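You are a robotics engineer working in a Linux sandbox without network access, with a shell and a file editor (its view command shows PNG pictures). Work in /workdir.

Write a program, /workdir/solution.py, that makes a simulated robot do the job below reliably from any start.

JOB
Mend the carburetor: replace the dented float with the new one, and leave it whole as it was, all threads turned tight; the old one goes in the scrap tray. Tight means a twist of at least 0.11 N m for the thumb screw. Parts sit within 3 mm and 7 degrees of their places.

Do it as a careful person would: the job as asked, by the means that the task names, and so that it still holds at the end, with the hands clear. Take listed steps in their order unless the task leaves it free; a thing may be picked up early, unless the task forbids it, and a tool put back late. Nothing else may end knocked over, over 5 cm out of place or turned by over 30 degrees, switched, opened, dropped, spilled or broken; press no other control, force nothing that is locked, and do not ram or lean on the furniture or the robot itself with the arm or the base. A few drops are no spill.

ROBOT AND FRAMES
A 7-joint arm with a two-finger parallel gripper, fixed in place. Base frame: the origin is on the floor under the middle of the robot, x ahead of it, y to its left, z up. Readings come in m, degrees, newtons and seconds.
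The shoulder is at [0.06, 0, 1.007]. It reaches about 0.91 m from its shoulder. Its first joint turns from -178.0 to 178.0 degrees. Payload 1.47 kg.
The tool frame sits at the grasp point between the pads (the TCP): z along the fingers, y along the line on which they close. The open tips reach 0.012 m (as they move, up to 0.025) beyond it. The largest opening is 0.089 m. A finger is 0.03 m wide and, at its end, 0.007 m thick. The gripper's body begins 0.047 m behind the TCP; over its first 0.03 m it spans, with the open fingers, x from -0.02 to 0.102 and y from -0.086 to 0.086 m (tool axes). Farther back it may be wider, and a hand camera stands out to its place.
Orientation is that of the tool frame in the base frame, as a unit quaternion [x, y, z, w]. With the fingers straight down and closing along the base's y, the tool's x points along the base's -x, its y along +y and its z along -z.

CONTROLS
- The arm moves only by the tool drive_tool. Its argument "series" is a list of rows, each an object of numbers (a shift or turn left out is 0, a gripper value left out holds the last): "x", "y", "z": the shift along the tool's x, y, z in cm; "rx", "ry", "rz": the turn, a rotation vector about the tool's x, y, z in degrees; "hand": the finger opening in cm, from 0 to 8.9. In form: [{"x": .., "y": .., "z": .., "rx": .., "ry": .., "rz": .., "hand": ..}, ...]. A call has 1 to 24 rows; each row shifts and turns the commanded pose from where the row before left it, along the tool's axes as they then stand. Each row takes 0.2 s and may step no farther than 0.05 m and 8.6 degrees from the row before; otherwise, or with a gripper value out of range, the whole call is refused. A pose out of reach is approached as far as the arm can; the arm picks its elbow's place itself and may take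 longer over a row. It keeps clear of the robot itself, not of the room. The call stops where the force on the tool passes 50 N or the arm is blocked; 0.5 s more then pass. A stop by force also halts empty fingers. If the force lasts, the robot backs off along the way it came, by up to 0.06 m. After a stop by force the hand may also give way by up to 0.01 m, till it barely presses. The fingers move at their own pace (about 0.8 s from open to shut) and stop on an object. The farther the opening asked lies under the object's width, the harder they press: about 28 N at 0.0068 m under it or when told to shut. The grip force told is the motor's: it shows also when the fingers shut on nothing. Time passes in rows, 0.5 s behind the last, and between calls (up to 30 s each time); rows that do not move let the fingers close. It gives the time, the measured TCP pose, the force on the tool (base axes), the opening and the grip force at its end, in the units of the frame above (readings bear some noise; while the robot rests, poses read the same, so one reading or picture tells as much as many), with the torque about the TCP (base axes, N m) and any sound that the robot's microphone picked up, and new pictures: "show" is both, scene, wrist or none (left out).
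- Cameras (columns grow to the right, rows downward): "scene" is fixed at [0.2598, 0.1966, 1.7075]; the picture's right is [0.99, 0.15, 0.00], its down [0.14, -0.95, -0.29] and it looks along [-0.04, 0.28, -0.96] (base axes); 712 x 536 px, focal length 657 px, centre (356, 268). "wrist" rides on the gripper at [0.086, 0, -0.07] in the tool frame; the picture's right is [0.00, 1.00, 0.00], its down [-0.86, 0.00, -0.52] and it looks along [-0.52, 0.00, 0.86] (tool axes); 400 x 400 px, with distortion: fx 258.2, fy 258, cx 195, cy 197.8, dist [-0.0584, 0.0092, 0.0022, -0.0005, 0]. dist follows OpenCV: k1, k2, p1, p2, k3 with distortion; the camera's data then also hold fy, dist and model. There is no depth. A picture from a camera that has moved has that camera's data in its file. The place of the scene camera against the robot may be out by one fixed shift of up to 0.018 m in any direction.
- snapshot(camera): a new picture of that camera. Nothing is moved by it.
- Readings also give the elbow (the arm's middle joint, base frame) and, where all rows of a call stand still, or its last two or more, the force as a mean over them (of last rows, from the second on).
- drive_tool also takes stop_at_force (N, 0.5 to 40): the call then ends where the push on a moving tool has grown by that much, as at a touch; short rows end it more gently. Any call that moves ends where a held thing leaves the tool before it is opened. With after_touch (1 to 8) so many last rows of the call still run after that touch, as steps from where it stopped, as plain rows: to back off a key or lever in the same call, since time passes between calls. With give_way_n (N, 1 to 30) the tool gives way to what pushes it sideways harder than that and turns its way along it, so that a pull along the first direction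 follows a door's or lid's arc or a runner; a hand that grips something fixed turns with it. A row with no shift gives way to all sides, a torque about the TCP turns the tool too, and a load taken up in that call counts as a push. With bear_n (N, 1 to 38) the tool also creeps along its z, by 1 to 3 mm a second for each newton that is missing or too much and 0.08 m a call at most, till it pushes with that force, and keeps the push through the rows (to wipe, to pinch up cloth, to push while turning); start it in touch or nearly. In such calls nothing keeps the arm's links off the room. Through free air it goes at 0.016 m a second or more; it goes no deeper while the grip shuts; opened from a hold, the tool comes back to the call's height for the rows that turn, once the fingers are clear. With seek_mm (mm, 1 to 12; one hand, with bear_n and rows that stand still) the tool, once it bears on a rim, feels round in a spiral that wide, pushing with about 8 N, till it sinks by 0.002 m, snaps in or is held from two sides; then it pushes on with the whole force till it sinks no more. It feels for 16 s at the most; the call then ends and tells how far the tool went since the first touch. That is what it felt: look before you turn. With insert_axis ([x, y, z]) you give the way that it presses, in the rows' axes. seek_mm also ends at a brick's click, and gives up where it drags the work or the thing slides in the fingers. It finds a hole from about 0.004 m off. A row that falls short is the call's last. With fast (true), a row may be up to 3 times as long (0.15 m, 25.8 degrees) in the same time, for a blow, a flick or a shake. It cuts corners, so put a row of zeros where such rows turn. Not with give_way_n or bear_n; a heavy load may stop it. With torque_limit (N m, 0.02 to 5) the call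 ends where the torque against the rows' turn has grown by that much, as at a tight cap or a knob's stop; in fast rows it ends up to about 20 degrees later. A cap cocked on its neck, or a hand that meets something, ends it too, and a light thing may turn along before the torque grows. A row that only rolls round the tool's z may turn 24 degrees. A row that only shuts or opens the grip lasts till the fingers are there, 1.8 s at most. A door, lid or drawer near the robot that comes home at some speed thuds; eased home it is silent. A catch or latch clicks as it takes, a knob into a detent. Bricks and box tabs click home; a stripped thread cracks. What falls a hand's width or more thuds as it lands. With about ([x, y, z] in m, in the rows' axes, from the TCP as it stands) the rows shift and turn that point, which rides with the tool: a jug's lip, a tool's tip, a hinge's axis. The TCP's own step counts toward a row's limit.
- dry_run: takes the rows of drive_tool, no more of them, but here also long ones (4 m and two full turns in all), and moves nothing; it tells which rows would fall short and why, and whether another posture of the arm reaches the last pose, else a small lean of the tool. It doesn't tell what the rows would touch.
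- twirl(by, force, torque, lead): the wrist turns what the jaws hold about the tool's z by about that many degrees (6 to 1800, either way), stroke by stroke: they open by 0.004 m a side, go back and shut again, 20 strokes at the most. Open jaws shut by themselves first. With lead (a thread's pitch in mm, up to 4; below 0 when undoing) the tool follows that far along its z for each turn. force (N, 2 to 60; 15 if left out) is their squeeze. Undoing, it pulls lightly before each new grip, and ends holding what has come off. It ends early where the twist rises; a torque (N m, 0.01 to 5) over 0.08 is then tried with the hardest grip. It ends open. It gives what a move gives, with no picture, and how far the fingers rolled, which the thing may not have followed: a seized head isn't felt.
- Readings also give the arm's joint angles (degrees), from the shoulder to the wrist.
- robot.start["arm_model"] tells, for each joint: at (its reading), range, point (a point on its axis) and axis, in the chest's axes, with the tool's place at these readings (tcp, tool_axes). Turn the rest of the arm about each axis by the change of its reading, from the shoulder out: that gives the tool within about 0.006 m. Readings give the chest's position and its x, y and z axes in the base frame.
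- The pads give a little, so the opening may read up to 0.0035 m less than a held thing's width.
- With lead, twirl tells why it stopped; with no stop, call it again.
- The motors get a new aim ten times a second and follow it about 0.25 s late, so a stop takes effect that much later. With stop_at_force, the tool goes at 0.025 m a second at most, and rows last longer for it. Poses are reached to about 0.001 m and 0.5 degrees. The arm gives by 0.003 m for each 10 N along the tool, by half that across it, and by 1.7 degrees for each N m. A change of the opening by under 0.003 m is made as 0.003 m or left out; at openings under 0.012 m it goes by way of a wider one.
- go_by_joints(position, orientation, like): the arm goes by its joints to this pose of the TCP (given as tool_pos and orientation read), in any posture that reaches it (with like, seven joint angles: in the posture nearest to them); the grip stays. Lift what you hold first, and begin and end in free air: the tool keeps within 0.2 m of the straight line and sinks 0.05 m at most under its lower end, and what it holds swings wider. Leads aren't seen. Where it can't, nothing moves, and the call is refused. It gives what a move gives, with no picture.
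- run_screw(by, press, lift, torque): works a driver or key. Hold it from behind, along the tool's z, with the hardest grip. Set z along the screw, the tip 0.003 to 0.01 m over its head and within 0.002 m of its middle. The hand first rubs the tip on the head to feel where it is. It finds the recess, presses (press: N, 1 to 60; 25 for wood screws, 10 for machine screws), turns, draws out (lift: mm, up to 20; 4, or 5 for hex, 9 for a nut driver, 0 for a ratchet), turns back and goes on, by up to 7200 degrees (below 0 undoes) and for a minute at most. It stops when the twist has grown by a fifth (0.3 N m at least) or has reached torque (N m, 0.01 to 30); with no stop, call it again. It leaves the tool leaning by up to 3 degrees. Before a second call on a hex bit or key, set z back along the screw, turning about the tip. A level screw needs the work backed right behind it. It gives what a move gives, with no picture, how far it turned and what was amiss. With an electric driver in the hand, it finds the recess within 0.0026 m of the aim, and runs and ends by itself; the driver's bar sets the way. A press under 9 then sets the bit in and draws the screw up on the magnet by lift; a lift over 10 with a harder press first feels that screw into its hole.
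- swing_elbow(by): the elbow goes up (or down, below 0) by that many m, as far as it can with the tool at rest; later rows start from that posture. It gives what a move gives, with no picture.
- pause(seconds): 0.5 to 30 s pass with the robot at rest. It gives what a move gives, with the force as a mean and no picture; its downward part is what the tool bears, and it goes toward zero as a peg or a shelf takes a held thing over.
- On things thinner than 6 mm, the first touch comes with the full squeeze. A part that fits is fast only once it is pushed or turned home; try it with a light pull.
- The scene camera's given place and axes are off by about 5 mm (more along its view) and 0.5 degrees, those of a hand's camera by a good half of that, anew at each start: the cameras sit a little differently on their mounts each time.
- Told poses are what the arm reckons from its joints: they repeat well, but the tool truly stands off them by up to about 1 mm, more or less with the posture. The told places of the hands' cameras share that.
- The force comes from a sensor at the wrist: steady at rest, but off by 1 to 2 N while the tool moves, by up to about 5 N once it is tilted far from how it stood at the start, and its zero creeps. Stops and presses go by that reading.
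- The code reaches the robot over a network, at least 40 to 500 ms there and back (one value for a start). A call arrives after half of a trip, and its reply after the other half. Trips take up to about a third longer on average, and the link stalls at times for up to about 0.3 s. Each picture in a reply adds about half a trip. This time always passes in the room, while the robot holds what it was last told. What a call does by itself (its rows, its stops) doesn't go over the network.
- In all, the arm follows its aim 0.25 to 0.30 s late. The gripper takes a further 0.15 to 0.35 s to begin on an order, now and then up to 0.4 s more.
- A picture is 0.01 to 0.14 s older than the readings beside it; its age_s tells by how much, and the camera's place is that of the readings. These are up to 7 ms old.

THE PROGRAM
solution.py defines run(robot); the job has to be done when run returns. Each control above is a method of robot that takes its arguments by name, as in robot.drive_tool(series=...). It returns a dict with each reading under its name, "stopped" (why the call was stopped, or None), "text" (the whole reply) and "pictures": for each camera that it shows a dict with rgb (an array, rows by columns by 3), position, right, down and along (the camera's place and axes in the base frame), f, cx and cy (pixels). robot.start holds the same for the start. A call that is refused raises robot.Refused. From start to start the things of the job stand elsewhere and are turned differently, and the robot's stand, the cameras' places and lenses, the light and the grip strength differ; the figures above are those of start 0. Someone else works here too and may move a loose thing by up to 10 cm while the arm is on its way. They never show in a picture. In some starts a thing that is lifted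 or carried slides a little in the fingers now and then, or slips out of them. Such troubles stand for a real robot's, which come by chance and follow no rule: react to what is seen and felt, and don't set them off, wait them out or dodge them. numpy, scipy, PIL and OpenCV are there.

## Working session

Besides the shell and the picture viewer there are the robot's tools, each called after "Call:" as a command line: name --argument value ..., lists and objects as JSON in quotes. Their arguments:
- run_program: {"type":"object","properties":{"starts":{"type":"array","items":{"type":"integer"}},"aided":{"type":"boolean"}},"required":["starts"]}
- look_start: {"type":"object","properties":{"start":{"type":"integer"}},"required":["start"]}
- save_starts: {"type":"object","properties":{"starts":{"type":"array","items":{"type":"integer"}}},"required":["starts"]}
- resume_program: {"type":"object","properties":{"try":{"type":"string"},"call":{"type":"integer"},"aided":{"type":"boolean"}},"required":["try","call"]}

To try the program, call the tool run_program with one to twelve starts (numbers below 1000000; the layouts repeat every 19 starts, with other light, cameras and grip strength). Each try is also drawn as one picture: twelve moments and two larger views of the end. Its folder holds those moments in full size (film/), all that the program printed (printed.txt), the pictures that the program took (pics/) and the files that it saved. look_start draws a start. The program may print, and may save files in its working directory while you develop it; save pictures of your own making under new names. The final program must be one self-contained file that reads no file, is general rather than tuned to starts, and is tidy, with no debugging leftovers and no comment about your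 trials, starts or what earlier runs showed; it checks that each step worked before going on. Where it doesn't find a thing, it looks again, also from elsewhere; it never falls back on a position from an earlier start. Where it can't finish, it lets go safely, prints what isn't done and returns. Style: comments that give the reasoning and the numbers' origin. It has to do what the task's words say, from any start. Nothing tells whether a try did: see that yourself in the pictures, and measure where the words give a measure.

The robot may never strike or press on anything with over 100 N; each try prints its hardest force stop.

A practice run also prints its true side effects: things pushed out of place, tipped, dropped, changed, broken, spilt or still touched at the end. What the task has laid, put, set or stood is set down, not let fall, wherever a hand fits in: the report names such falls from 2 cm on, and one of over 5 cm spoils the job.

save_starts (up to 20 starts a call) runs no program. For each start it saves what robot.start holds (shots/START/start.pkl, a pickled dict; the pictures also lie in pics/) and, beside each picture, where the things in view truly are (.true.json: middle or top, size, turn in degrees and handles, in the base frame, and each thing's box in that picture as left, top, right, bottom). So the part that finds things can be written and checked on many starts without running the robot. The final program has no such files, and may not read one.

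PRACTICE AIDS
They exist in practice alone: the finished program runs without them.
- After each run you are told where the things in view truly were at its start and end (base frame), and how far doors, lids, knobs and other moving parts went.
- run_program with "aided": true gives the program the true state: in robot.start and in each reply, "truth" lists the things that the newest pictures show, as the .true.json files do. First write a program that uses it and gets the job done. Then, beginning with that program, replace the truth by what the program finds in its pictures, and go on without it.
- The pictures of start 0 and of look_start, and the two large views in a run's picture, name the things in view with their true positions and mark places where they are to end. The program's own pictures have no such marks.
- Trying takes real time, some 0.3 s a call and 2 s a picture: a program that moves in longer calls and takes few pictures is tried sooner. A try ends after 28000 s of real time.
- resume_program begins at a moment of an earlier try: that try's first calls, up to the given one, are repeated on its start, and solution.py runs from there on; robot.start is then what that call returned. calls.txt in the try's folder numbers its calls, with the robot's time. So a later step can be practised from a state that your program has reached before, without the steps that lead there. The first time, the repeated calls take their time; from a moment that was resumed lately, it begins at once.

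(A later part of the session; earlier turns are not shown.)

```bash
cd /workdir && cat src/60_finding.py src/80_job.py
```

```text
# --------------------------------------------------------------------------
# Finding things
# --------------------------------------------------------------------------

def spot_carburetor(view):
    """The carburetor's rough pose from its two red screws, or None.

    Their heads are 100 mm apart, which gives the distance. That puts the small ones drawn on the leaflet far
    below any bench."""
    fits = []
    for (a, area_a), (b, area_b) in itertools.permutations(view.blobs("red"), 2):
        rays = view.on_level([a, b], view.eye[2] - 1.0) - view.eye
        heads = view.eye + rays * 0.1 / np.linalg.norm(rays[0] - rays[1])
        discs = np.array([area_a, area_b]) * view.pixel_size(heads.mean(axis=0)) ** 2 / (np.pi * 0.01 ** 2)
        if 0.6 < heads[0, 2] < 1.1 and 0.5 < discs.min() and discs.max() < 2.2:
            T = pose(*heads.mean(axis=0), yaw=bearing(heads[0] - heads[1])) @ pose(0, 40 * MM, -22 * MM)
            fits.append(fit(HORN, T, [view], np.array([0.01, 0.01, 0.01, 1e-4, 1e-4, 0.1]), reaches=(4, 3, 2.5)))
    best = max(fits, key=merit, default=None)
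    return best.pose if best and merit(best) > 0.45 else None


def merit(found):
    """A fit's support, discounted where less than half of the thing is in sight or its colour is missing."""
    return found.support * min(2 * found.seen, 1.0) * min(4 * found.colour, 1.0)


class Workplace:
    """What is known of the bench and of the things on it, and the looks that keep this up to date."""

    # Below this merit a fit is taken to have missed its thing; true fits reach 0.6 to 1, false ones 0.2 to 0.4.
    FOUND = 0.5

    def __init__(self, arm):
        self.arm, self.bench = arm, None
        self.body, self.horn, self.block, self.tray = Thing(BODY), Thing(HORN), Thing(BLOCK), Thing(TRAY)
        self.baffle, self.old_float, self.new_float = Thing(BAFFLE), Thing(OLD_FLOAT), Thing(NEW_FLOAT)
        self.screws = [Thing(SCREW), Thing(SCREW)]
        self.things = [self.horn, self.block, self.tray, self.baffle, self.old_float, self.new_float] + self.screws
        # The thing in the fingers, and its pose in the tool frame.
        self.held, self.in_hand = None, None

    def find_carburetor(self):
        """Brings the hand over the carburetor and returns its rough pose."""
        arm, pictures = self.arm, self.arm.robot.start["pictures"]
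        scene = arm.view_of(pictures["scene"], "scene")
        seen = [spot_carburetor(view) for view in (scene, arm.view_of(pictures["wrist"]))]
        points = [T[:3, 3] for T in seen if T is not None]
        # Failing that, the hand looks where the fixed camera looks, and to either side of it.
        watched = scene.on_level([scene.centre], arm.shoulder[2] - 0.2)[0]
        points += [place(pose(*arm.shoulder, yaw=arm.azimuth(watched) + turn), (0.42, 0, -0.17))
                   for turn in (0, -25, 25, -50)]
        arm.move(at_height(arm.aim, max(arm.aim[2, 3], points[0][2] + 0.3)), opening=WIDE_OPEN)
        for _ in range(len(points)):
            point = points.pop(0)
            arm.unfold(looking_at(point, arm.azimuth(point), 20, 0.4))
            T = spot_carburetor(arm.look())
            if T is not None:
                return T
            # The arm may have been in the fixed camera's way before.
            T = spot_carburetor(arm.look("scene"))
            if T is not None and np.linalg.norm(T[:3, 3] - point) > 0.05:
                points.insert(0, T[:3, 3])
        raise Trouble("the carburetor was not found")

    def survey(self):
        """Looks at the carburetor from all sides: that calibrates the hand camera, places the parts, maps the bench."""
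        arm = self.arm
        rough = self.find_carburetor()
        middle, shots = place(rough, (0, 0, 15 * MM)), []
        # Twist, tilt and distance. The hand stays 50 mm over the throat and short of the leaflet.
        for twist, tilt, distance in [(0, 25, 0.35), (0, 0, 0.23), (70, 0, 0.2), (70, 25, 0.25), (135, 10, 0.21),
                                      (0, 25, 0.23), (-70, 25, 0.2), (-70, 0, 0.25), (-135, 10, 0.21)]:
            arm.move(looking_at(middle, arm.azimuth(middle) + twist, tilt, distance))
            shots.append((arm.picture(), "wrist", arm.tool))
        arm.wood["wrist"] = bench_colour([shot[0] for shot in shots])
        arm.correction = calibrate([arm.view_of(*shot) for shot in shots])
        views = [arm.view_of(*shot) for shot in shots]

        heads = [Solid(place(rough, cylinder(10, 6, 24, *hole))) for hole in SCREW_HOLES]
        found = fit(HORN, rough, views[1:], LEVEL, reaches=(12, 8, 6, 4, 3, 2.5), blockers=heads)
        if merit(found) < self.FOUND:
            raise Trouble("the carburetor does not look as it should")
        self.body.pose = self.horn.pose = found.pose
        self.body.known = self.horn.known = True
        self.bench = Bench(found.pose, views)
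        for screw, hole in zip(self.screws, SCREW_HOLES):
            screw.pose = found.pose @ pose(*np.array(hole) * MM, SCREW_TIGHT_Z)
            screw.known = True
        # These only need rough places for now; each is looked at closely when its turn comes.
        for thing in (self.tray, self.block, self.new_float):
            fits = self.search(thing, views[0], self.bench.z, thing.shape.ups[:1])
            if fits and merit(fits[0]) > 0.35:
                thing.pose = fits[0].pose

    def others(self, *apart_from):
        return [t for t in self.things if t.pose is not None and t is not self.held and t not in apart_from]

    def neighbours(self, thing):
        """The things on the bench that stand nearer to a thing than an open finger is thick, nearest first."""
        points = place(thing.pose, part_points(thing.shape))
        gaps = [(min(solid.distance(points).min() for solid in other.solids()), other) for other in self.others(thing)
                if other.shape.bottom(other.pose) < self.bench.z + 2 * MM]
        return [other for gap, other in sorted(gaps, key=lambda pair: pair[0]) if gap < 25 * MM]

    def blockers(self, thing):
        """What can hide a thing. The tray is too low and open for that."""
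        solids = [solid for other in self.others(thing, self.tray) if other.known for solid in other.solids()]
        if self.held not in (None, thing):
            solids += Thing(self.held.shape, self.arm.tool @ self.in_hand).solids()
        return solids + ([] if thing is self.body else self.bench.bulk)

    def clearance(self, tool):
        """How far the hand, with what it holds, could sink from a pose and still be free to move fast."""
        points = hand_points(int(round(self.arm.opening / (4 * MM))) * 4)
        if self.held:
            points = np.vstack([points, place(self.in_hand, part_points(self.held.shape))])
        return self.bench.clearance(place(tool, points), fast=True)

    def above(self, tool, margin=0.015):
        """The pose, raised as far as it takes to be clear of everything."""
        self.bench.furnish(self.others())
        return shifted(tool, max(margin - self.clearance(tool), 0.0) * UP)

    def unwind(self):
        """Restores the plain posture if need be. The hand may sink by 50 mm on the way, so it rises first."""
        if self.arm.wound_up():
            with suppress(OutOfReach):
                self.arm.move(self.above(self.arm.aim, 0.06), step=0.025)
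                self.arm.unfold(self.arm.aim)

    def travel(self, goal):
        """Goes to a pose in free air: straight where that is clear, else up, across and down."""
        arm = self.arm
        self.unwind()
        self.bench.furnish(self.others())

        def lack(start, end):
            return 0.012 - min(self.clearance(T) for T in arm.path(start, end, 0.012))

        legs = [goal]
        if lack(arm.aim, goal) > 2 * MM:
            level = max(arm.aim[2, 3], goal[2, 3])
            level += max(lack(at_height(arm.aim, level), at_height(goal, level)), 0.0)
            legs = [at_height(arm.aim, level), at_height(goal, level), goal]
        if not arm.reaches(legs):
            raise OutOfReach("the arm cannot get there")
        for leg in legs:
            if max(apart(arm.aim, leg)[0] / MM, apart(arm.aim, leg)[1]) > 1:
                arm.move(leg, step=0.025 if self.held else 0.04)

    def look_at(self, point, twist=0, tilt=25, distance=0.2):
        """A view of a point, from as near that side and distance as there is room and the arm reaches."""
        self.bench.furnish(self.others())
        side = np.copysign(1, twist)
        for twist, tilt in [(twist, 0 if self.held else tilt), (twist, 0), (twist + 40 * side, 0), (50 * side, -15)]:
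            for farther in np.arange(0, 0.25, 0.02):
                tool = looking_at(point, self.arm.azimuth(point) + twist, tilt, distance + farther)
                if self.clearance(tool) > 0.015:
                    break
            with suppress(OutOfReach):
                self.travel(self.above(tool))
                return self.arm.look()
        raise OutOfReach("the arm cannot bring the camera there")

    def refit(self, thing, views, freedom=LYING):
        """Updates a thing's pose from views of the place where it should be; returns whether it is there."""
        found = fit(thing.shape, thing.pose, views, freedom, blockers=self.blockers(thing))
        thing.known = merit(found) > self.FOUND
        if thing.known:
            thing.pose = found.pose
        return thing.known

    def confirm(self, thing, view):
        """Makes sure from one close view that nobody has moved a thing.

        This view shares the arm's error in this posture, but is surer of nothing else than the earlier views from
        several sides were; so the pose is moved halfway."""
        found = fit(thing.shape, thing.pose, [view], reaches=(5, 4, 3, 2.5), blockers=self.blockers(thing))
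        if merit(found) < 0.3 or apart(found.pose, thing.pose)[0] > 4 * MM:
            # If it was missed in this very place before, and then found there, it is only hard to see from here.
            if np.linalg.norm(thing.pose[:3, 3] - thing.missed_at) > 3 * MM:
                thing.known, thing.missed_at = False, thing.pose[:3, 3]
                raise Trouble(f"the {thing.shape.name} is not where it was")
        elif merit(found) > 0.6:
            halfway = between(thing.pose, found.pose, 0.5)
            thing.pose = frame(thing.pose[:3, :3], halfway[:3, 3]) if thing.shape is SCREW else halfway

    def screw_places(self):
        """The poses in which a screw stands in a hole: tight, on its thread's start, or in the block."""
        holes = [(self.body, hole, z) for hole in SCREW_HOLES for z in (SCREW_TIGHT_Z, SCREW_START_Z)]
        holes += [(self.block, hole, SCREW_PARKED_Z) for hole in BLOCK_HOLES if self.block.pose is not None]
        return [holder.pose @ pose(*np.array(hole) * MM, z) for holder, hole, z in holes]

    def search(self, thing, view, level, ups, count=3):
        """Fits of a thing anywhere in a view, best first, but for those that are some other thing's picture."""
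        shape, blockers = thing.shape, self.blockers(thing)
        # The screws look like each other, and pieces of the air horn and the tray like a brass float.
        alike = (HORN, TRAY) if thing is self.new_float else (shape,)
        taken = [solid for other in self.others(thing) if other.known and other.shape in alike
                 for solid in other.solids()]

        def mistaken(T):
            sight = view.eye + 2 * (T[None, :3, 3] - view.eye)
            return any(solid.hides(view.eye, sight, 1 * MM)[0] for solid in taken)

        starts = [T for up in ups for T in candidates(shape, view, level, up, count, blockers)]
        starts += ([] if thing.pose is None else [thing.pose]) + (self.screw_places() if shape is SCREW else [])
        fits = [fit(shape, T, [view], reaches=(6, 4, 2.5), blockers=blockers) for T in starts if not mistaken(T)]
        return sorted((found for found in fits if not mistaken(found.pose)), key=merit, reverse=True)

    def recognise(self, thing, point, views):
        """The best fit of a thing near a point, whichever way up and at whatever height it lies."""
        shape, blockers, eye = thing.shape, self.blockers(thing), views[0].eye
        fits = [NO_FIT]
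        for up in list(shape.ups) + ([Z] if shape is SCREW else []):
            level = point[2] - np.ptp(place(turned_up(up), shape.points)[:, 2]) / 2
            for rough in self.search(thing, views[0], max(level, self.bench.z), [up], 2)[:3]:
                # One view gives the sight line to it; the others tell how far along that line it is.
                ray = rough.pose[:3, 3] - eye
                lifts = self.bench.z + np.arange(0, 0.15, 0.006) - shape.bottom(rough.pose)
                tries = [shifted(rough.pose, ray * lift / ray[2]) for lift in lifts]
                for T in (rough.pose, tries[0], max(tries, key=lambda T: colour_seen(shape, T, views))):
                    fits.append(fit(shape, T, views, LEVEL, blockers=blockers))
        best = max(fits, key=merit)
        return self.refine(thing, best.pose, views) if merit(best) > 0.15 else best

    def refine(self, thing, T, views, expected=()):
        """Fits a thing as resting flat where it should or could; as raised or leaning if the views clearly say so."""
        shape, blockers = thing.shape, self.blockers(thing)
        if not shape.pinches:
            return fit(shape, shape.stood(T, self.bench.z), views, blockers=blockers)
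        free = fit(shape, T, views, LEVEL, blockers=blockers)

        def near(poses):
            gaps = [(S - free.pose)[:3, 3] for S in poses]
            return [S for S, gap in zip(poses, gaps) if np.hypot(*gap[:2]) < 5 * MM and abs(gap[2]) < 10 * MM]

        holes = near(self.screw_places()) if shape is SCREW and lean(T) < 20 else []
        rests = holes or near([*expected, shape.stood(free.pose, self.bench.z)])
        best = max([NO_FIT] + [fit(shape, S, views, blockers=blockers) for S in rests], key=merit)
        best = free if merit(free) > merit(best) + 0.1 else best
        # A hole holds a screw upright, and too little of it shows there to measure a lean.
        if holes and merit(best) > self.FOUND:
            return best
        heading = pose(yaw=bearing(free.pose[:3, 2] if shape is SCREW else free.pose[:3, 0]))[:3, :3]
        tips = [np.radians(tip) * axis for tip in (20, -20, 40, -40) for axis in heading.T[:2] if merit(best) < 0.8]
        starts = [free.pose] + [frame(turn_matrix(tip) @ free.pose[:3, :3], free.pose[:3, 3]) for tip in tips]
        leaning = max((fit(shape, S, views, LOOSE, blockers=blockers) for S in starts), key=merit)
        return leaning if merit(leaning) > max(merit(free), merit(best)) + 0.1 else best

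    def hints(self, thing):
        """Points at which a thing may be: where it was last, then what views of the whole bench suggest."""
        if thing.pose is not None:
            yield thing.middle()
        last = self.bench.frame[:3, 3] if thing.pose is None else thing.pose[:3, 3]
        looks = [(last, 0, 28)] + [(place(self.bench.frame, (x, y, 0)), twist, tilt) for x, y, twist, tilt in [
            (0.17, -0.05, 0, 28), (-0.17, -0.05, 0, 28), (0, 0.05, 0, 10), (0.1, 0, 110, 0), (-0.1, 0, -110, 0),
            (0.27, 0.08, 0, 28), (-0.27, 0.08, 0, 28)]]
        levels = [self.bench.z] + ([self.bench.frame[2, 3] - 0.01] if thing.shape.pinches else [])
        for point, twist, tilt in looks:
            try:
                view = self.look_at(np.r_[point[:2], self.bench.z], twist, tilt, 0.38)
            except OutOfReach:
                continue
            fits = [found for level in levels for found in self.search(thing, view, level, thing.shape.ups[:2])]
            offered = []
            for found in sorted(fits, key=merit, reverse=True):
                pixel = view.project(found.pose[:3, 3])
                new = all(np.linalg.norm(pixel - p) > 15 for p in offered)
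                if merit(found) > 0.35 and new and len(offered) < 2 and self.bench.covers(found.pose[:3, 3]):
                    offered.append(pixel)
                    yield Thing(thing.shape, found.pose).middle()

    def inspect(self, thing, point):
        """Looks for a thing near a point, and from three sides if there is a sign of it; returns the best fit."""
        distance = 0.19 + np.ptp(thing.shape.points, axis=0).max() / 2
        views = [self.look_at(point, 0, 25, distance)]
        glimpse = self.search(thing, views[0], max(point[2] - 0.01, self.bench.z), thing.shape.ups[:2], 2)
        if not glimpse or merit(glimpse[0]) < 0.3:
            return NO_FIT
        point = Thing(thing.shape, glimpse[0].pose).middle()
        for twist in (75, -75):
            with suppress(OutOfReach):
                views.append(self.look_at(point, twist, 5, distance))
        return self.recognise(thing, point, views) if len(views) > 1 else NO_FIT

    def locate(self, thing):
        """Finds out where a thing is and how it lies, looking farther afield until it is found."""
        thing.known, best = False, NO_FIT
        for point in self.hints(thing):
            with suppress(OutOfReach):
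                best = max(best, self.inspect(thing, point), key=merit)
            # Straight rims match other edges by chance, so more is asked of them before the search ends early.
            if merit(best) > (0.75 if thing.shape.rims else self.FOUND):
                break
        if merit(best) < self.FOUND:
            raise Lost(f"the {thing.shape.name} was not found")
        thing.pose, thing.known = best.pose, True
# --------------------------------------------------------------------------
# The job
# --------------------------------------------------------------------------

class Repair(Handler):
    def steps(self):
        """The order of the leaflet, each step with the words that tell that it is still to do."""
        horn_seat = Seat(self.body, np.eye(4), 7 * MM)
        baffle_seat = Seat(self.body, BAFFLE_HOME, 6 * MM)
        float_seat = Seat(self.body, FLOAT_HOME, 9 * MM, slack=X)
        threads = [Thread(self.body, hole) for hole in SCREW_HOLES]
        return [("find the carburetor", self.survey),
                ("take out the first screw", lambda: self.park_screw(self.screws[0])),
                ("take out the second screw", lambda: self.park_screw(self.screws[1])),
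                ("lift off the air horn", lambda: self.bring(self.horn, Parking())),
                ("lift out the baffle", lambda: self.take_out(self.baffle, baffle_seat, Parking())),
                ("put the dented float in the tray", lambda: self.take_out(self.old_float, float_seat, Bin(self.tray))),
                ("fit the new float", lambda: self.bring(self.new_float, float_seat)),
                ("put the baffle back", lambda: self.bring(self.baffle, baffle_seat)),
                ("put the air horn back", lambda: self.bring(self.horn, horn_seat)),
                ("tighten the first screw", lambda: self.bring(self.screws[0], threads[0])),
                ("tighten the second screw", lambda: self.bring(self.screws[1], threads[1])),
                ("see that the dented float is still in the tray", self.look_into_tray)]

    def park_screw(self, screw):
        if not self.block.known:
            self.locate(self.block)
        self.bring(screw, self.free_hole(screw))

    def take_out(self, thing, seat, goal):
        """Moves a part that has just been laid bare; the open body is measured in the same views."""
        views = [self.look_at(self.body.pose[:3, 3], twist, 15, 0.2) for twist in (-70, 0, 70)]
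        self.refit(self.body, views, LEVEL)
        thing.pose = self.body.pose @ seat.offset
        self.refit(thing, views)
        self.bring(thing, goal)

    def look_into_tray(self):
        if not self.check(self.old_float, Bin(self.tray)):
            self.bring(self.old_float, Bin(self.tray))

    def attempt(self, step):
        """Does a step, and once more from the beginning if it has failed."""
        try:
            step()
        except Trouble:
            if self.bench:
                self.recover()
            step()

    def withdraw(self):
        """Sets down whatever is still held, and takes the hand well clear."""
        for _ in range(3):
            try:
                if self.bench:
                    self.recover()
                    if self.held:
                        self.put(Anywhere())
                    self.travel(self.above(self.arm.aim, 0.12))
                return
            except (Trouble, self.arm.robot.Refused) as trouble:
                print(f"While withdrawing: {trouble}.")


def run(robot):
    repair = Repair(Arm(robot))
    steps = repair.steps()
    try:
        while steps:
            repair.attempt(steps[0][1])
            steps.pop(0)
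    except (Trouble, robot.Refused) as trouble:
        print(f"Stopped: {trouble}. Not done: {'; '.join(name for name, _ in steps)}.")
    repair.withdraw()
```

```bash
cd /workdir && sed -n 1,290p src/70_handling.py
```

```text
# --------------------------------------------------------------------------
# Places where parts go
# --------------------------------------------------------------------------

class Seat:
    """A fitted place in a holder. The part begins to engage `entry` above it, and can slide in it along `slack`."""

    def __init__(self, holder, offset, entry, slack=None):
        self.holder, self.offset, self.entry, self.slack = holder, offset, entry, slack
        # Stopping less than halfway in tells a part that stands on the rim from one that is home.
        self.play = min(0.45 * entry, 4 * MM)

    def targets(self, work, thing):
        return thing.shape.alike(self.holder.pose @ self.offset)

    def holds(self, work, thing):
        # A little within the job's 3 mm and 7 degrees. Heights are seen less surely, and have been felt.
        gaps = [((thing.pose - T)[:3, 3], apart(thing.pose, T)[1]) for T in self.targets(work, thing)]
        return any(np.hypot(*gap[:2]) < 2.8 * MM and abs(gap[2]) < self.play
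                   and (angle < 6 or thing.shape is SCREW and angle < 15) for gap, angle in gaps)


class Thread(Seat):
    """A tapped hole. The screw is stood on the thread's start, and belongs all the way in and tight."""

    def __init__(self, body, hole):
        super().__init__(body, pose(*np.array(hole) * MM, SCREW_START_Z), 8 * MM)

    def rise(self, screw):
        """How far a screw in this hole stands above its tight place; infinite for one that is elsewhere."""
        local = inverse(self.holder.pose @ self.offset) @ screw.pose
        inside = np.hypot(*local[:2, 3]) < 4 * MM and local[2, 3] < 3 * MM and lean(local) < 20
        return local[2, 3] + SCREW_START_Z - SCREW_TIGHT_Z if inside else np.inf

    def holds(self, work, thing):
        return thing.tight and self.rise(thing) < self.play


class Bin:
    """The middle of the tray's floor, any way round and any way up."""

    # Whatever stops it lower than the rim (22 mm over the floor) is inside the tray.
    entry, play, slack = 0.0, 18 * MM, None

    def __init__(self, tray):
        self.holder = tray

    def targets(self, work, thing):
        rest = frame(thing.shape.settled(work.pose_of(thing))[1][:3, :3], np.zeros(3))
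        return [thing.shape.stood(self.holder.pose @ pose(yaw=yaw) @ rest, work.bench.z + TRAY_FLOOR)
                for yaw in range(0, 360, 30)]

    def holds(self, work, thing):
        points = place(inverse(self.holder.pose) @ thing.pose, thing.shape.points)
        return (np.abs(points[:, :2]) < (64 * MM, 49 * MM)).all() and points[:, 2].min() < 12 * MM


class Parking:
    """Any bare place on the bench, upright and square to the carburetor."""

    holder, entry, play, slack = None, 0.0, 12 * MM, None

    def targets(self, work, thing):
        half_size = np.abs(thing.shape.points[:, :2]).max()
        return [thing.shape.stood(frame(work.bench.frame[:3, :3], spot), work.bench.z)
                for spot in work.bench.free_spots(half_size)]

    def holds(self, work, thing):
        return abs(thing.shape.bottom(thing.pose) - work.bench.z) < 3 * MM


class Layover(Parking):
    """One pose on the bench, from which a part is taken up again in another grip."""

    def __init__(self, T):
        self.pose = T

    def targets(self, work, thing):
        return [self.pose]


class Anywhere(Parking):
    """Any bare place on the bench, leaning as it does in the fingers."""

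    def targets(self, work, thing):
        axes = frame(work.pose_of(thing)[:3, :3], np.zeros(3))
        return [thing.shape.stood(pose(*spot, yaw=yaw) @ axes, work.bench.z)
                for spot in work.bench.free_spots(np.abs(thing.shape.points).max()) for yaw in range(0, 360, 60)]


# --------------------------------------------------------------------------
# Picking up and putting down
# --------------------------------------------------------------------------

# A hand at a part: what it costs, the part's pose, how far the fingers can open, how far they must keep aside.
Hold = namedtuple("Hold", "cost pose opening aside")
# One move of a thing: in which grip, the holds at its start and end, and to which place.
Move = namedtuple("Move", "thing grip start end goal")
# Tilted further from upright, the hand's body comes down to the bench.
MAX_TILT = 63.0
# Offsets at which a part is offered to its seat. The seats have 0.5 to 1 mm of play, and the aim is good to 2 mm.
SEARCH = np.array([(0, 0), (0, 1.3), (0, -1.3), (1.3, 0), (-1.3, 0)]) * MM


class Planner(Workplace):
    """Chooses grips and places."""

    def __init__(self, arm):
        super().__init__(arm)
        # Tool poses that the arm was found not to reach.
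        self.unreachable = []

    def pose_of(self, thing):
        return self.arm.tool @ self.in_hand if thing is self.held else thing.pose

    def threaded(self, thing):
        return thing.shape is SCREW and any(np.isfinite(Thread(self.body, hole).rise(thing)) for hole in SCREW_HOLES)

    def awkwardness(self, tool):
        """Upright hands with the camera away from the robot are best. Within 0.2 m of its middle a wrist meets it."""
        tilt = 180 - lean(tool)
        if tilt > MAX_TILT or abs(tool[2, 1]) > 0.65:
            return np.inf
        twist, radius = abs(self.arm.twist(tool)), self.arm.wrist_radius(tool)
        gaps = [apart(tool, T) for T in self.unreachable]
        if twist > MAX_TWIST or radius < 0.2 or any(length < 0.04 and angle < 20 for length, angle in gaps):
            return np.inf
        return tilt + 0.05 * twist + 0.3 * max(twist - 110, 0) + 200 * max(0.28 - radius, 0)

    def handy(self, tool):
        """Whether the arm manages a pose, and the same at the height at which it passes over the carburetor."""
        return self.arm.manages(tool) and self.arm.manages(at_height(tool, self.bench.frame[2, 3] + 0.09))

    def best_hold(self, poses, tool_on_part, width):
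        """The cheapest of a part's poses at which the hand has room, or None."""
        best = None
        for cost, k in sorted((self.awkwardness(T @ tool_on_part) + 0.01 * k, k) for k, T in enumerate(poses)):
            if cost >= (best.cost if best else np.inf):
                break
            # The fingers open by 6 mm a side where they can. The bowl leaves them only 2.5 mm, and that only in
            # its middle; from there they push a part that lies a little off into line.
            in_bowl = np.abs(place(self.bench.local, poses[k][:3, 3])).max() < 0.05
            for gap, aside in [(12, 0), (8, 0), (5, 0)] + [(5, aside) for aside in (1.5, -1.5, 3, -3) if in_bowl]:
                opening, extra = int(round(width / MM)) + gap, 12 - gap + 15 * abs(aside)
                tool = poses[k] @ tool_on_part @ frame(np.eye(3), aside * MM * Y)
                if self.bench.has_room(tool, opening):
                    if (best is None or cost + extra < best.cost) and self.handy(tool):
                        best = Hold(cost + extra, poses[k], opening * MM, aside * MM)
                    break
        return best

    def direct(self, thing, T, goal, targets):
        """The best move that takes a thing from the pose T to one of the goal's targets, or None."""
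        if not targets:
            return None
        best, best_cost = None, np.inf
        starts, choice = thing.shape.alike(T), grips(thing.shape, askew=False)
        if isinstance(goal, Thread) or self.threaded(thing):
            # A screw is turned about the tool's axis, so it must be on it.
            choice = [g for g in choice if lean(g.tool) > 179 and np.hypot(*g.tool[:2, 3]) < 0.1 * MM]

        # No grip can cost less than its two tilts, which spares trying most of them.
        fingers = np.array([grip.tool[:3, 2] for grip in choice])
        tilts = np.array([np.degrees(np.arccos(np.clip(-fingers @ np.array(poses)[:, 2, :3].T, -1, 1))).min(axis=1)
                          for poses in (starts, targets)])
        bounds = np.where(tilts.max(axis=0) > MAX_TILT, np.inf, tilts.sum(axis=0) + [grip.cost for grip in choice])
        for k in np.argsort(bounds):
            if bounds[k] >= best_cost:
                break
            grip = choice[k]
            start = self.best_hold(starts, grip.tool, grip.width)
            end = start and self.best_hold(targets, grip.tool, grip.width)
            if end and grip.cost + start.cost + end.cost < best_cost:
                best, best_cost = Move(thing, grip, start, end, goal), grip.cost + start.cost + end.cost
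        return best

    def takes(self, shape, lying, askew=False):
        """The grips that can take a shape as it lies, each with its hold, cheapest first."""
        poses = shape.alike(lying)
        pairs = [(grip, self.best_hold(poses, grip.tool, grip.width)) for grip in grips(shape, askew=askew)]
        return sorted((pair for pair in pairs if pair[1]), key=lambda pair: pair[0].cost + pair[1].cost)

    def detour(self, thing, lying, goal, targets):
        """A move from the pose `lying` to a layover on the bench from which the goal is nearer at hand, or None."""
        shape, options = thing.shape, []
        way_up, _, tip = shape.settled(lying)
        way_up = way_up if tip < 20 else len(shape.ups)
        spots = self.bench.free_spots(np.abs(shape.points).max() + 0.01, 3)
        # Grips that differ only in how deep or how far aside they take it share their layovers.
        picks = {}
        for grip, start in self.takes(shape, lying):
            picks.setdefault(rounded(grip.tool[:3, :3]), []).append((grip, start))
        for group in picks.values():
            grip, start = group[0]
            for tilt, roll in [(t, 0) for t in range(-15, 61, 15)] + [(0, 40), (0, -40)]:
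                T = hand_down(np.zeros(3), 0, tilt) @ pose(roll=roll) @ frame(grip.tool[:3, :3].T, np.zeros(3))
                k, rest, tip = shape.settled(T)
                # Let go, it tips onto its broadest face from 45 degrees, and onto a narrow one from about 25.
                if tip > (16 if k else 31) or 0 < k >= way_up:
                    continue
                for (rank, spot), twist in itertools.product(enumerate(spots), (0, 45, -45, 90, -90, 135, -135)):
                    there = pose(*spot, yaw=self.arm.azimuth(spot) + twist)
                    cost = grip.cost + start.cost + self.awkwardness(there @ T @ grip.tool) + 2 * tip + 5 * rank
                    options.append((500 * k + cost, k, group, shape.stood(there @ T, self.bench.z),
                                    shape.stood(there @ rest, self.bench.z)))
        hopeless = set()
        for _, k, group, T, rest in sorted(options, key=lambda option: option[0]):
            for grip, start in group if rounded(rest) not in hopeless and len(hopeless) < 15 else []:
                end = self.best_hold([T], grip.tool, grip.width)
                if end and self.leads_on(thing, rest, goal, targets, k > 0):
                    return Move(thing, grip, start, end, Layover(T))
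                if end:
                    hopeless.add(rounded(rest))
                    break
        return None

    def set_aside(self, thing, suits):
        """A move of a thing, in any grip, to some other place where the way it comes to rest suits; or None."""
        shape = thing.shape
        self.bench.furnish(self.others())
        places = Anywhere().targets(self, thing)
        self.bench.furnish(self.others(thing))
        takes = self.takes(shape, thing.pose) or self.takes(shape, thing.pose, askew=True)
        for T in places:
            ends = ((grip, start, self.best_hold(shape.alike(T), grip.tool, grip.width)) for grip, start in takes[:20])
            grip, start, end = next((option for option in ends if option[2]), [None] * 3)
            if end and suits(shape.stood(shape.settled(T)[1], self.bench.z)):
                return Move(thing, grip, start, end, Layover(end.pose))
        return None

    def leads_on(self, thing, lying, goal, targets, by_detour=True):
        return self.direct(thing, lying, goal, targets) or by_detour and self.detour(thing, lying, goal, targets)

    def moves(self, thing, goal):
        """Moves that get a thing to its goal or nearer to it, best first; None for a kind that has no room."""
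        self.bench.furnish(self.others(thing))
        if self.threaded(thing):
            thing.pose = pose(*thing.pose[:3, 3])
        # A screw that cannot be taken from straight above is first stood in the block. The slanted fingers then
        # reach below its head, so it is let go when it is half way in.
        for goal in [goal] + ([self.free_hole(thing, 7 * MM)] if thing.shape is SCREW else []):
            targets = goal.targets(self, thing)
            yield self.direct(thing, thing.pose, goal, targets)
        if self.threaded(thing):
            return
        yield self.detour(thing, thing.pose, goal, targets)
        # A thing that is hemmed in or lies the wrong way round goes where it is handier, or a neighbour makes room.
        yield self.set_aside(thing, lambda rest: self.leads_on(thing, rest, goal, targets))
        for other in self.neighbours(thing):
            if other.shape.pinches:
                yield self.set_aside(other, lambda rest: True)

    def plan(self, thing, goal):
        """The best move for a thing that the arm can really make."""
        self.unwind()
        for _ in range(12):
            move = next(filter(None, self.moves(thing, goal)), None)
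            if move is None:
                break
            start, end = move.start.pose @ move.grip.tool, move.end.pose @ move.grip.tool
            way = [self.above(start), start, self.above(start), self.above(end), end]
            if self.arm.reaches(way):
                return move
            self.unreachable.append(end if self.arm.reaches(way[:2]) else start)
        thing.known = False
        raise OutOfReach(f"there is no way to take the {thing.shape.name}")

    def free_hole(self, screw, short=0.0):
        """The hole in the block that is farther from the other screw, to be entered all the way or stopping short."""
        other = self.screws[screw is self.screws[0]]
        seats = [Seat(self.block, pose(*np.array(hole) * MM, SCREW_PARKED_Z + short), 14 * MM - short)
                 for hole in BLOCK_HOLES]
        return max(seats, key=lambda seat: apart(self.block.pose @ seat.offset, other.pose)[0])


class Handler(Planner):
    """Moves things from where they are to where they should be."""

    def __init__(self, arm):
        super().__init__(arm)
        # The grip on the held thing, and its pose in the tool frame before any sliding.
        self.grip, self.as_taken = None, None

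    def pick(self, thing, grip, hold):
        arm, around = self.arm, grip.tool @ pose(y=hold.aside)
        thing.pose = hold.pose
        arm.open(hold.opening)
        self.travel(self.above(thing.pose @ around))
        self.confirm(thing, arm.look())
        goal = thing.pose @ around
```

```bash
cd /workdir && sed -n 290,560p src/70_handling.py; cat dev/build.sh; cat dev/t23.py; cat dev/t12.py
```

```text
        goal = thing.pose @ around
        arm.feel(at_height(goal, arm.aim[2, 3]))
        if arm.feel(goal, force=5):
            # A touch just short of the goal is what the thing lies on.
            if arm.tool[2, 3] > goal[2, 3] + 2.5 * MM:
                thing.known = False
                raise Trouble(f"the hand met something beside the {thing.shape.name}")
            arm.feel(shifted(arm.aim, 0.5 * MM * UP), force=14)
        self.confirm(thing, arm.look())
        goal = at_height(thing.pose @ around, arm.aim[2, 3])
        if apart(arm.tool, goal)[0] > 1 * MM:
            arm.feel(goal, force=5)

        arm.shut()
        if not grip.width - 4 * MM < arm.opening < grip.width + 2.5 * MM:
            thing.known = False
            arm.open(hold.opening)
            raise Trouble(f"the fingers did not close on the {thing.shape.name}")
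        if self.threaded(thing):
            # Twirling also brings the tool's axis onto the screw's.
            self.unscrew(thing)
            thing.pose = arm.tool @ inverse(grip.tool)
        # The pads square the part up and centre it between them; its place along them stays as it was seen.
        self.held, self.grip, arm.held_width = thing, grip, grip.width
        self.in_hand = inverse(grip.tool)
        self.in_hand[[0, 2], 3] = (inverse(arm.tool) @ thing.pose)[[0, 2], 3]
        self.as_taken = self.in_hand
        # A part that catches on something pulls; the air horn alone weighs 4.4 N.
        taken_at = arm.aim
        if arm.feel(self.above(arm.aim, 0.008), force=14):
            arm.feel(taken_at, force=14)
            thing.known = False
            self.let_go(hold.opening)
            raise Trouble(f"the {thing.shape.name} is caught")

    def regard(self, view):
        """Measures whether the held thing has slid or turned in the fingers."""
        thing, tool = self.held, self.arm.tool
        taken, blockers = tool @ self.as_taken, self.blockers(thing)
        level = unit(np.cross(UP, tool[:3, 1]))
        axes = np.column_stack([level, tool[:3, 1], np.cross(level, tool[:3, 1])])
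        slid, turned = [max((fit(thing.shape, shifted(taken, down * axes[:, 2]), [view], PINCHED * only, axes,
                                 blockers=blockers) for down in (0, 5 * MM, 10 * MM)), key=lambda f: f.support)
                        for only in ((1, 1, 1, 1, 0.01, 1), 1)]
        # One picture leaves a part's place unsure by 2 mm, by more along the sight line, and its turn by 3 degrees.
        found = turned if turned.support > max(slid.support + 0.15, 0.7) and apart(turned.pose, taken)[1] > 4 else slid
        if found.support > 0.4:
            length, angle = apart(found.pose, taken)
            across = np.linalg.norm(np.cross((found.pose - taken)[:3, 3], unit(taken[:3, 3] - view.eye)))
            changed = length > 2.2 * MM and across > 1.3 * MM or angle > 4
            self.in_hand = inverse(tool) @ found.pose if changed else self.as_taken.copy()
            self.in_hand[1, 3] = self.as_taken[1, 3]

    def carry(self, goal):
        """Travels with the held thing. No screw is taken over the throat, since none could be got out of it."""
        bench, way = self.bench, self.arm.path(self.arm.aim, goal, 0.01)
        points = place(bench.local, [T[:3, 3] for T in way])
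        if self.held.shape is SCREW and (np.abs(points[:, :2] - (0, 0.03)) < (0.06, 0.04)).all(axis=1).any():
            level = max(way[0][2, 3], goal[2, 3])
            for x, y, _ in points[[0, -1]]:
                if y > -0.02:
                    bend = place(bench.frame, (np.copysign(0.13, x), -0.05, 0))
                    with suppress(OutOfReach):
                        self.travel(self.above(at_height(frame(way[len(way) // 2][:3, :3], bend), level)))
        self.travel(goal)

    def put(self, goal):
        """Sets the held thing down at the goal and lets go. Raises Trouble, still holding it, if that fails."""
        arm, thing = self.arm, self.held
        self.bench.furnish(self.others())
        # The planned grip had room. If a millimetre's difference seems to take that away, touch will tell.
        targets, width = goal.targets(self, thing), self.grip.width
        hold = self.best_hold(targets, inverse(self.in_hand), width) or self.best_hold(targets, self.grip.tool, width)
        if hold is None:
            raise Cramped(f"there is no room to put the {thing.shape.name} down")
        target = hold.pose
        try:
            self.carry(self.above(shifted(target @ inverse(self.in_hand), (goal.entry + 0.02) * UP)))
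        except OutOfReach:
            self.unreachable.append(target @ inverse(self.in_hand))
            raise
        target = self.take_aim(target, goal)
        if arm.feel(shifted(target @ inverse(self.in_hand), (goal.entry + 6 * MM) * UP), force=5):
            self.distrust(goal, target)
            raise Stuck(f"the {thing.shape.name} met something on its way down")
        for aside in SEARCH if isinstance(goal, Seat) else SEARCH[:1]:
            target = self.take_aim(target, goal)
            if self.lower(shifted(target, self.bench.frame[:3, :2] @ aside), goal):
                break
        else:
            self.distrust(goal, target)
            raise Stuck(f"the {thing.shape.name} does not go down into its place")
        thing.pose = target
        if goal.slack is not None:
            # Feeling for the seat may have pushed it along its slack.
            along = target[:3, :3] @ goal.slack
            off = along @ (target - self.pose_of(thing))[:3, 3]
            if abs(off) > 1 * MM:
                arm.feel(shifted(arm.aim, off * along + 0.5 * MM * UP), force=8)
        if isinstance(goal, Thread):
            # A screw that has slid or turned in the fingers is gripped anew where it stands.
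            true_grip = frame(target[:3, :3], np.r_[self.pose_of(thing)[:2, 3], target[2, 3]]) @ inverse(self.as_taken)
            length, angle = apart(arm.tool, true_grip)
            if length > 3 * MM or angle > 4:
                self.held = None
                arm.open(hold.opening)
                arm.feel(true_grip)
            self.screw_in(thing)
        self.let_go(hold.opening)

    def take_aim(self, target, goal):
        """Looks at the held thing and at a loose holder, which may have shifted; returns the target as it now lies."""
        view = self.arm.look()
        self.regard(view)
        if goal.holder not in (self.block, self.tray):
            return target
        before = goal.holder.pose
        self.confirm(goal.holder, view)
        return goal.holder.pose @ inverse(before) @ target

    def distrust(self, goal, target):
        """After a failure to put something there, a place on the bench is given up, a loose holder measured anew."""
        if goal.holder is None:
            self.bench.shun(target[:3, 3], 0.04)
        elif goal.holder is not self.body:
            goal.holder.known = False

    def lower(self, target, goal):
        """Lowers the held thing until it rests; returns whether it got down to the target, else lifts it again."""
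        arm = self.arm

        def gap():
            return self.pose_of(self.held)[2, 3] - target[2, 3]

        tool = target @ inverse(self.in_hand)
        arm.feel(at_height(tool, max(arm.aim[2, 3], tool[2, 3] + goal.entry + 3 * MM)), force=8)
        at_rest, deepest = arm.force, tool[2, 3] - 4 * MM
        for _ in range(4):
            arm.feel(at_height(arm.aim, deepest), force=3, creep=0.03)
            push = (arm.force - at_rest) * (1, 1, 0)
            if gap() < goal.play or np.linalg.norm(push) < 1.0:
                break
            # A slope pushes it towards the middle of its seat.
            arm.feel(shifted(arm.aim, 0.7 * MM * push / np.linalg.norm(push)), force=8)
        if gap() > goal.play:
            self.regard(arm.look())
        if gap() > goal.play and isinstance(goal, Seat):
            arm.seek(3 * MM)
        if gap() < goal.play:
            return True
        arm.feel(shifted(arm.aim, (goal.entry + 3 * MM - min(gap(), goal.entry)) * UP), force=12)
        return False

    def let_go(self, opening):
        self.held = None
        self.arm.open(opening)
        self.back_off()

    def back_off(self):
        """Rises straight up until the hand is clear of everything."""
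        clear = self.above(self.arm.aim, 0.008)
        if apart(clear, self.arm.aim)[0] > 1 * MM:
            self.arm.feel(clear, force=14)

    def check(self, thing, goal):
        """Looks at a thing from three sides; returns whether it is at the goal."""
        point = thing.middle()
        distance = 0.16 + np.ptp(thing.shape.points, axis=0).max() / 2
        first = np.copysign(65, self.arm.twist(self.arm.aim))
        # Slanting views tell heights best, but a float lies deep in the bowl or the tray.
        tilt = 12 if thing in (self.old_float, self.new_float) else 0
        views = [self.look_at(point, twist, tilt + (0 if twist else 10), distance) for twist in (first, 0, -first)]
        if goal.holder in (self.block, self.tray):
            self.refit(goal.holder, views)
        found = self.refine(thing, thing.pose, views, [thing.pose])
        thing.known = merit(found) > self.FOUND
        if thing.known:
            thing.pose = found.pose
        return thing.known and goal.holds(self, thing)

    def find_again(self, thing):
        """Locates a thing, and what stood or stands close by it: that may have been moved with it, or knocked."""
        nearby = [] if thing.pose is None else self.neighbours(thing)
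        self.locate(thing)
        for other in dict.fromkeys(nearby + self.neighbours(thing)):
            with suppress(Lost):
                self.locate(other)

    def bring(self, thing, goal):
        """Gets a thing to a goal and sees it there, starting over from wherever it is after any mishap."""
        moved, place_to, troubles, failures = thing, goal, [], 0
        self.unreachable = []
        for _ in range(14):
            try:
                self.recover()
                for holder in {goal.holder, place_to.holder} & {self.block, self.tray}:
                    if not holder.known:
                        self.locate(holder)
                if self.held is None:
                    if not thing.known:
                        self.find_again(thing)
                        if goal.holds(self, thing):
                            return
                    moved, grip, hold, _, place_to = self.plan(thing, goal)
                    self.pick(moved, grip, hold)
                    failures = 0
                self.put(place_to)
                if moved is not thing:
                    self.locate(moved)
                elif place_to is not goal:
                    thing.known = False
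                elif self.check(thing, goal):
                    return
            except Trouble as trouble:
                troubles.append(str(trouble))
                if isinstance(trouble, Lost) or troubles.count(troubles[-1]) > 3:
                    raise
                # Twice stuck in one grip, the part may not sit in the fingers as believed: it is taken up afresh.
                failures += isinstance(trouble, (Stuck, OutOfReach))
                if isinstance(trouble, Cramped) or failures == 2:
                    place_to = self.free_hole(thing) if isinstance(place_to, Thread) else Anywhere()
                    failures = 0
        raise Trouble(f"the {thing.shape.name} could not be brought to its place")

    def recover(self):
        """Brings the hand and what is known of the held thing into a state from which to start over."""
        if self.held and not self.arm.held_width:
            # It is first looked for on whatever lies straight below.
            thing, T = self.held, self.pose_of(self.held)
            self.bench.furnish(self.others())
            thing.pose = shifted(T, -max(self.bench.clearance(T[None, :3, 3]) - 0.01, 0.0) * UP)
            thing.known, self.held = False, None
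        self.back_off()
        # Shut fingers hide the middle of the picture.
        if self.held is None and self.arm.opening < 0.015:
            self.arm.open(0.03)

    def strokes(self, turns, **options):
        """One spell of twirling. Returns the turns made and why it stopped early, if it did."""
        arm, height = self.arm, self.arm.tool[2, 3]
        made, why = arm.twirl(turns, SCREW_PITCH, **options)
        if not why:
            # Near the last joint's end the hand creeps up the screw, so it is put back in height and turned back.
            back = pose(yaw=np.copysign(60, arm.reply["joint angles"][6]))[:3, :3] @ arm.tool[:3, :3]
            arm.move(at_height(frame(back, arm.tool[:3, 3]), height - made * SCREW_PITCH))
        return made, why

    def unscrew(self, screw):
        """Turns the gripped screw out. It comes free after 6.5 turns; a spell manages two or three."""
        screw.tight, turns = False, 0.0
        while turns > -10:
            made, why = self.strokes(-5)
            if "come off" in why:
                return
            turns += min(made, -1)
        screw.known = False
        raise Trouble("the thumb screw does not come out")

    def screw_in(self, screw):
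        """Turns the held screw in until it is tight. After 8.5 turns the fingertips would near the air horn."""
        self.held, left = None, 8.5
        while left > 0.2 and not screw.tight:
            made, why = self.strokes(min(left, 5), torque=TIGHT)
            screw.tight = "rose to the torque asked" in why
            screw.pose = shifted(screw.pose, -made * SCREW_PITCH * UP)
            left -= max(made, 0.5)
#!/bin/bash
# usage: build.sh [final] | build.sh [python lines appended]
cd /workdir
python3 - "$@" <<'P'
import sys,glob
s='\n\n'.join(open(f).read().strip('\n')+'\n' for f in sorted(glob.glob('src/[0-9]*.py')))
s=s.replace('"""\n\n\nimport','"""\n\nimport')
if sys.argv[1:]!=['final']: s+=open('dev/debug.py').read()+'\n'.join(sys.argv[1:])+'\n'
open('solution.py','w').write(s); compile(s,'solution.py','exec'); print(len(s.split('\n')),'lines')
P
import sys; sys.argv=['x']; exec(open('dev/rep.py').read())
from collections import Counter
w=state('024_start59',6); C=w.bench.frame; t=w.new_float; t.pose=NEW_FLOAT.stood(C@pose(.071,-.104,0,yaw=45),w.bench.z); w.bench.furnish(w.others(t))
print([ (o.shape.name,desc(o.pose,C).round()[:4].tolist()) for o in w.others(t)], w.arm.azimuth(C[:3,3])-bearing(C[:3,0]), np.hypot(*(C[:3,3]-w.arm.shoulder)[:2]))
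c=Counter()
for g in grips(NEW_FLOAT,askew=False):
    tool=t.pose@g.tool
    if 180-lean(tool)<MAX_TILT and w.bench.has_room(tool,int(g.width/MM)+5): c[round(g.width*1000),round(w.arm.twist(tool)),round(float(w.arm.wrist_radius(tool)),2),round(180-lean(tool)),tuple(w.arm.posture(tool)[3:].round().tolist())]+=1
print(c)
# Monte Carlo: can a dropped thing be brought to its goal by planning alone?
import sys,time,warnings; warnings.simplefilter('ignore'); args=sys.argv[1:]; sys.argv=['x']
exec(open('dev/rep.py').read())
from multiprocessing import Pool
def trial(a):
    run,k,name,seed=a; rng=np.random.default_rng(seed); w=state(run,k); C=w.bench.frame
    t={'screw':w.screws[0],'float':w.new_float,'baffle':w.baffle,'horn':w.horn}[name]
    goal={'screw':Thread(w.body,SCREW_HOLES[0]),'float':Seat(w.body,FLOAT_HOME,.009),'baffle':Seat(w.body,BAFFLE_HOME,.006),'horn':Seat(w.body,np.eye(4),.007)}[name]
    w.bench.furnish(w.others(t))
    while True:
        up=t.shape.ups[rng.choice(len(t.shape.ups),p={'screw':[.85,.15],'float':[.4,.1,.4,.05,.05],'baffle':[.3,.6,.1],'horn':[1]}[name])]
        T=t.shape.stood(C@pose(rng.uniform(-.2 if name!='screw' else -.1,.26),rng.uniform(-.17,.14),0,yaw=rng.uniform(0,360))@turned_up(up),w.bench.z)
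        if w.bench.clearance(place(T,part_points(t.shape)))>-.0005: break
    t.pose=T; seq=[]; t0=time.process_time()
    for _ in range(8):
        try: m=w.plan(t,goal)
        except Trouble: seq.append('FAIL'); break
        seq.append(type(m.goal).__name__[:3]+('*' if m.thing is not t else '')+'%d/%d'%(180-lean(m.start.pose@m.grip.tool),180-lean(m.end.pose@m.grip.tool)))
        if m.goal is goal: break
        P=m.end.pose; m.thing.pose=P if isinstance(m.goal,Seat) else m.thing.shape.stood(m.thing.shape.settled(P)[1],w.bench.z)
    else: seq.append('FAIL')
    return desc(T,C).round().astype(int).tolist(),up.tolist(),seq,round(time.process_time()-t0)
if __name__=='__main__':
    run,k,name,n=args
    with Pool() as p: R=p.map(trial,[(run,int(k),name,s) for s in range(int(n))],1)
    from collections import Counter
    print(Counter(' '.join(x[:3] for x in r[2]) for r in R).most_common(),'cpu max',max(r[3] for r in R))
    for r in [r for r in R if 'FAIL' in r[2]][:12]+R[:3]: print(r)
```

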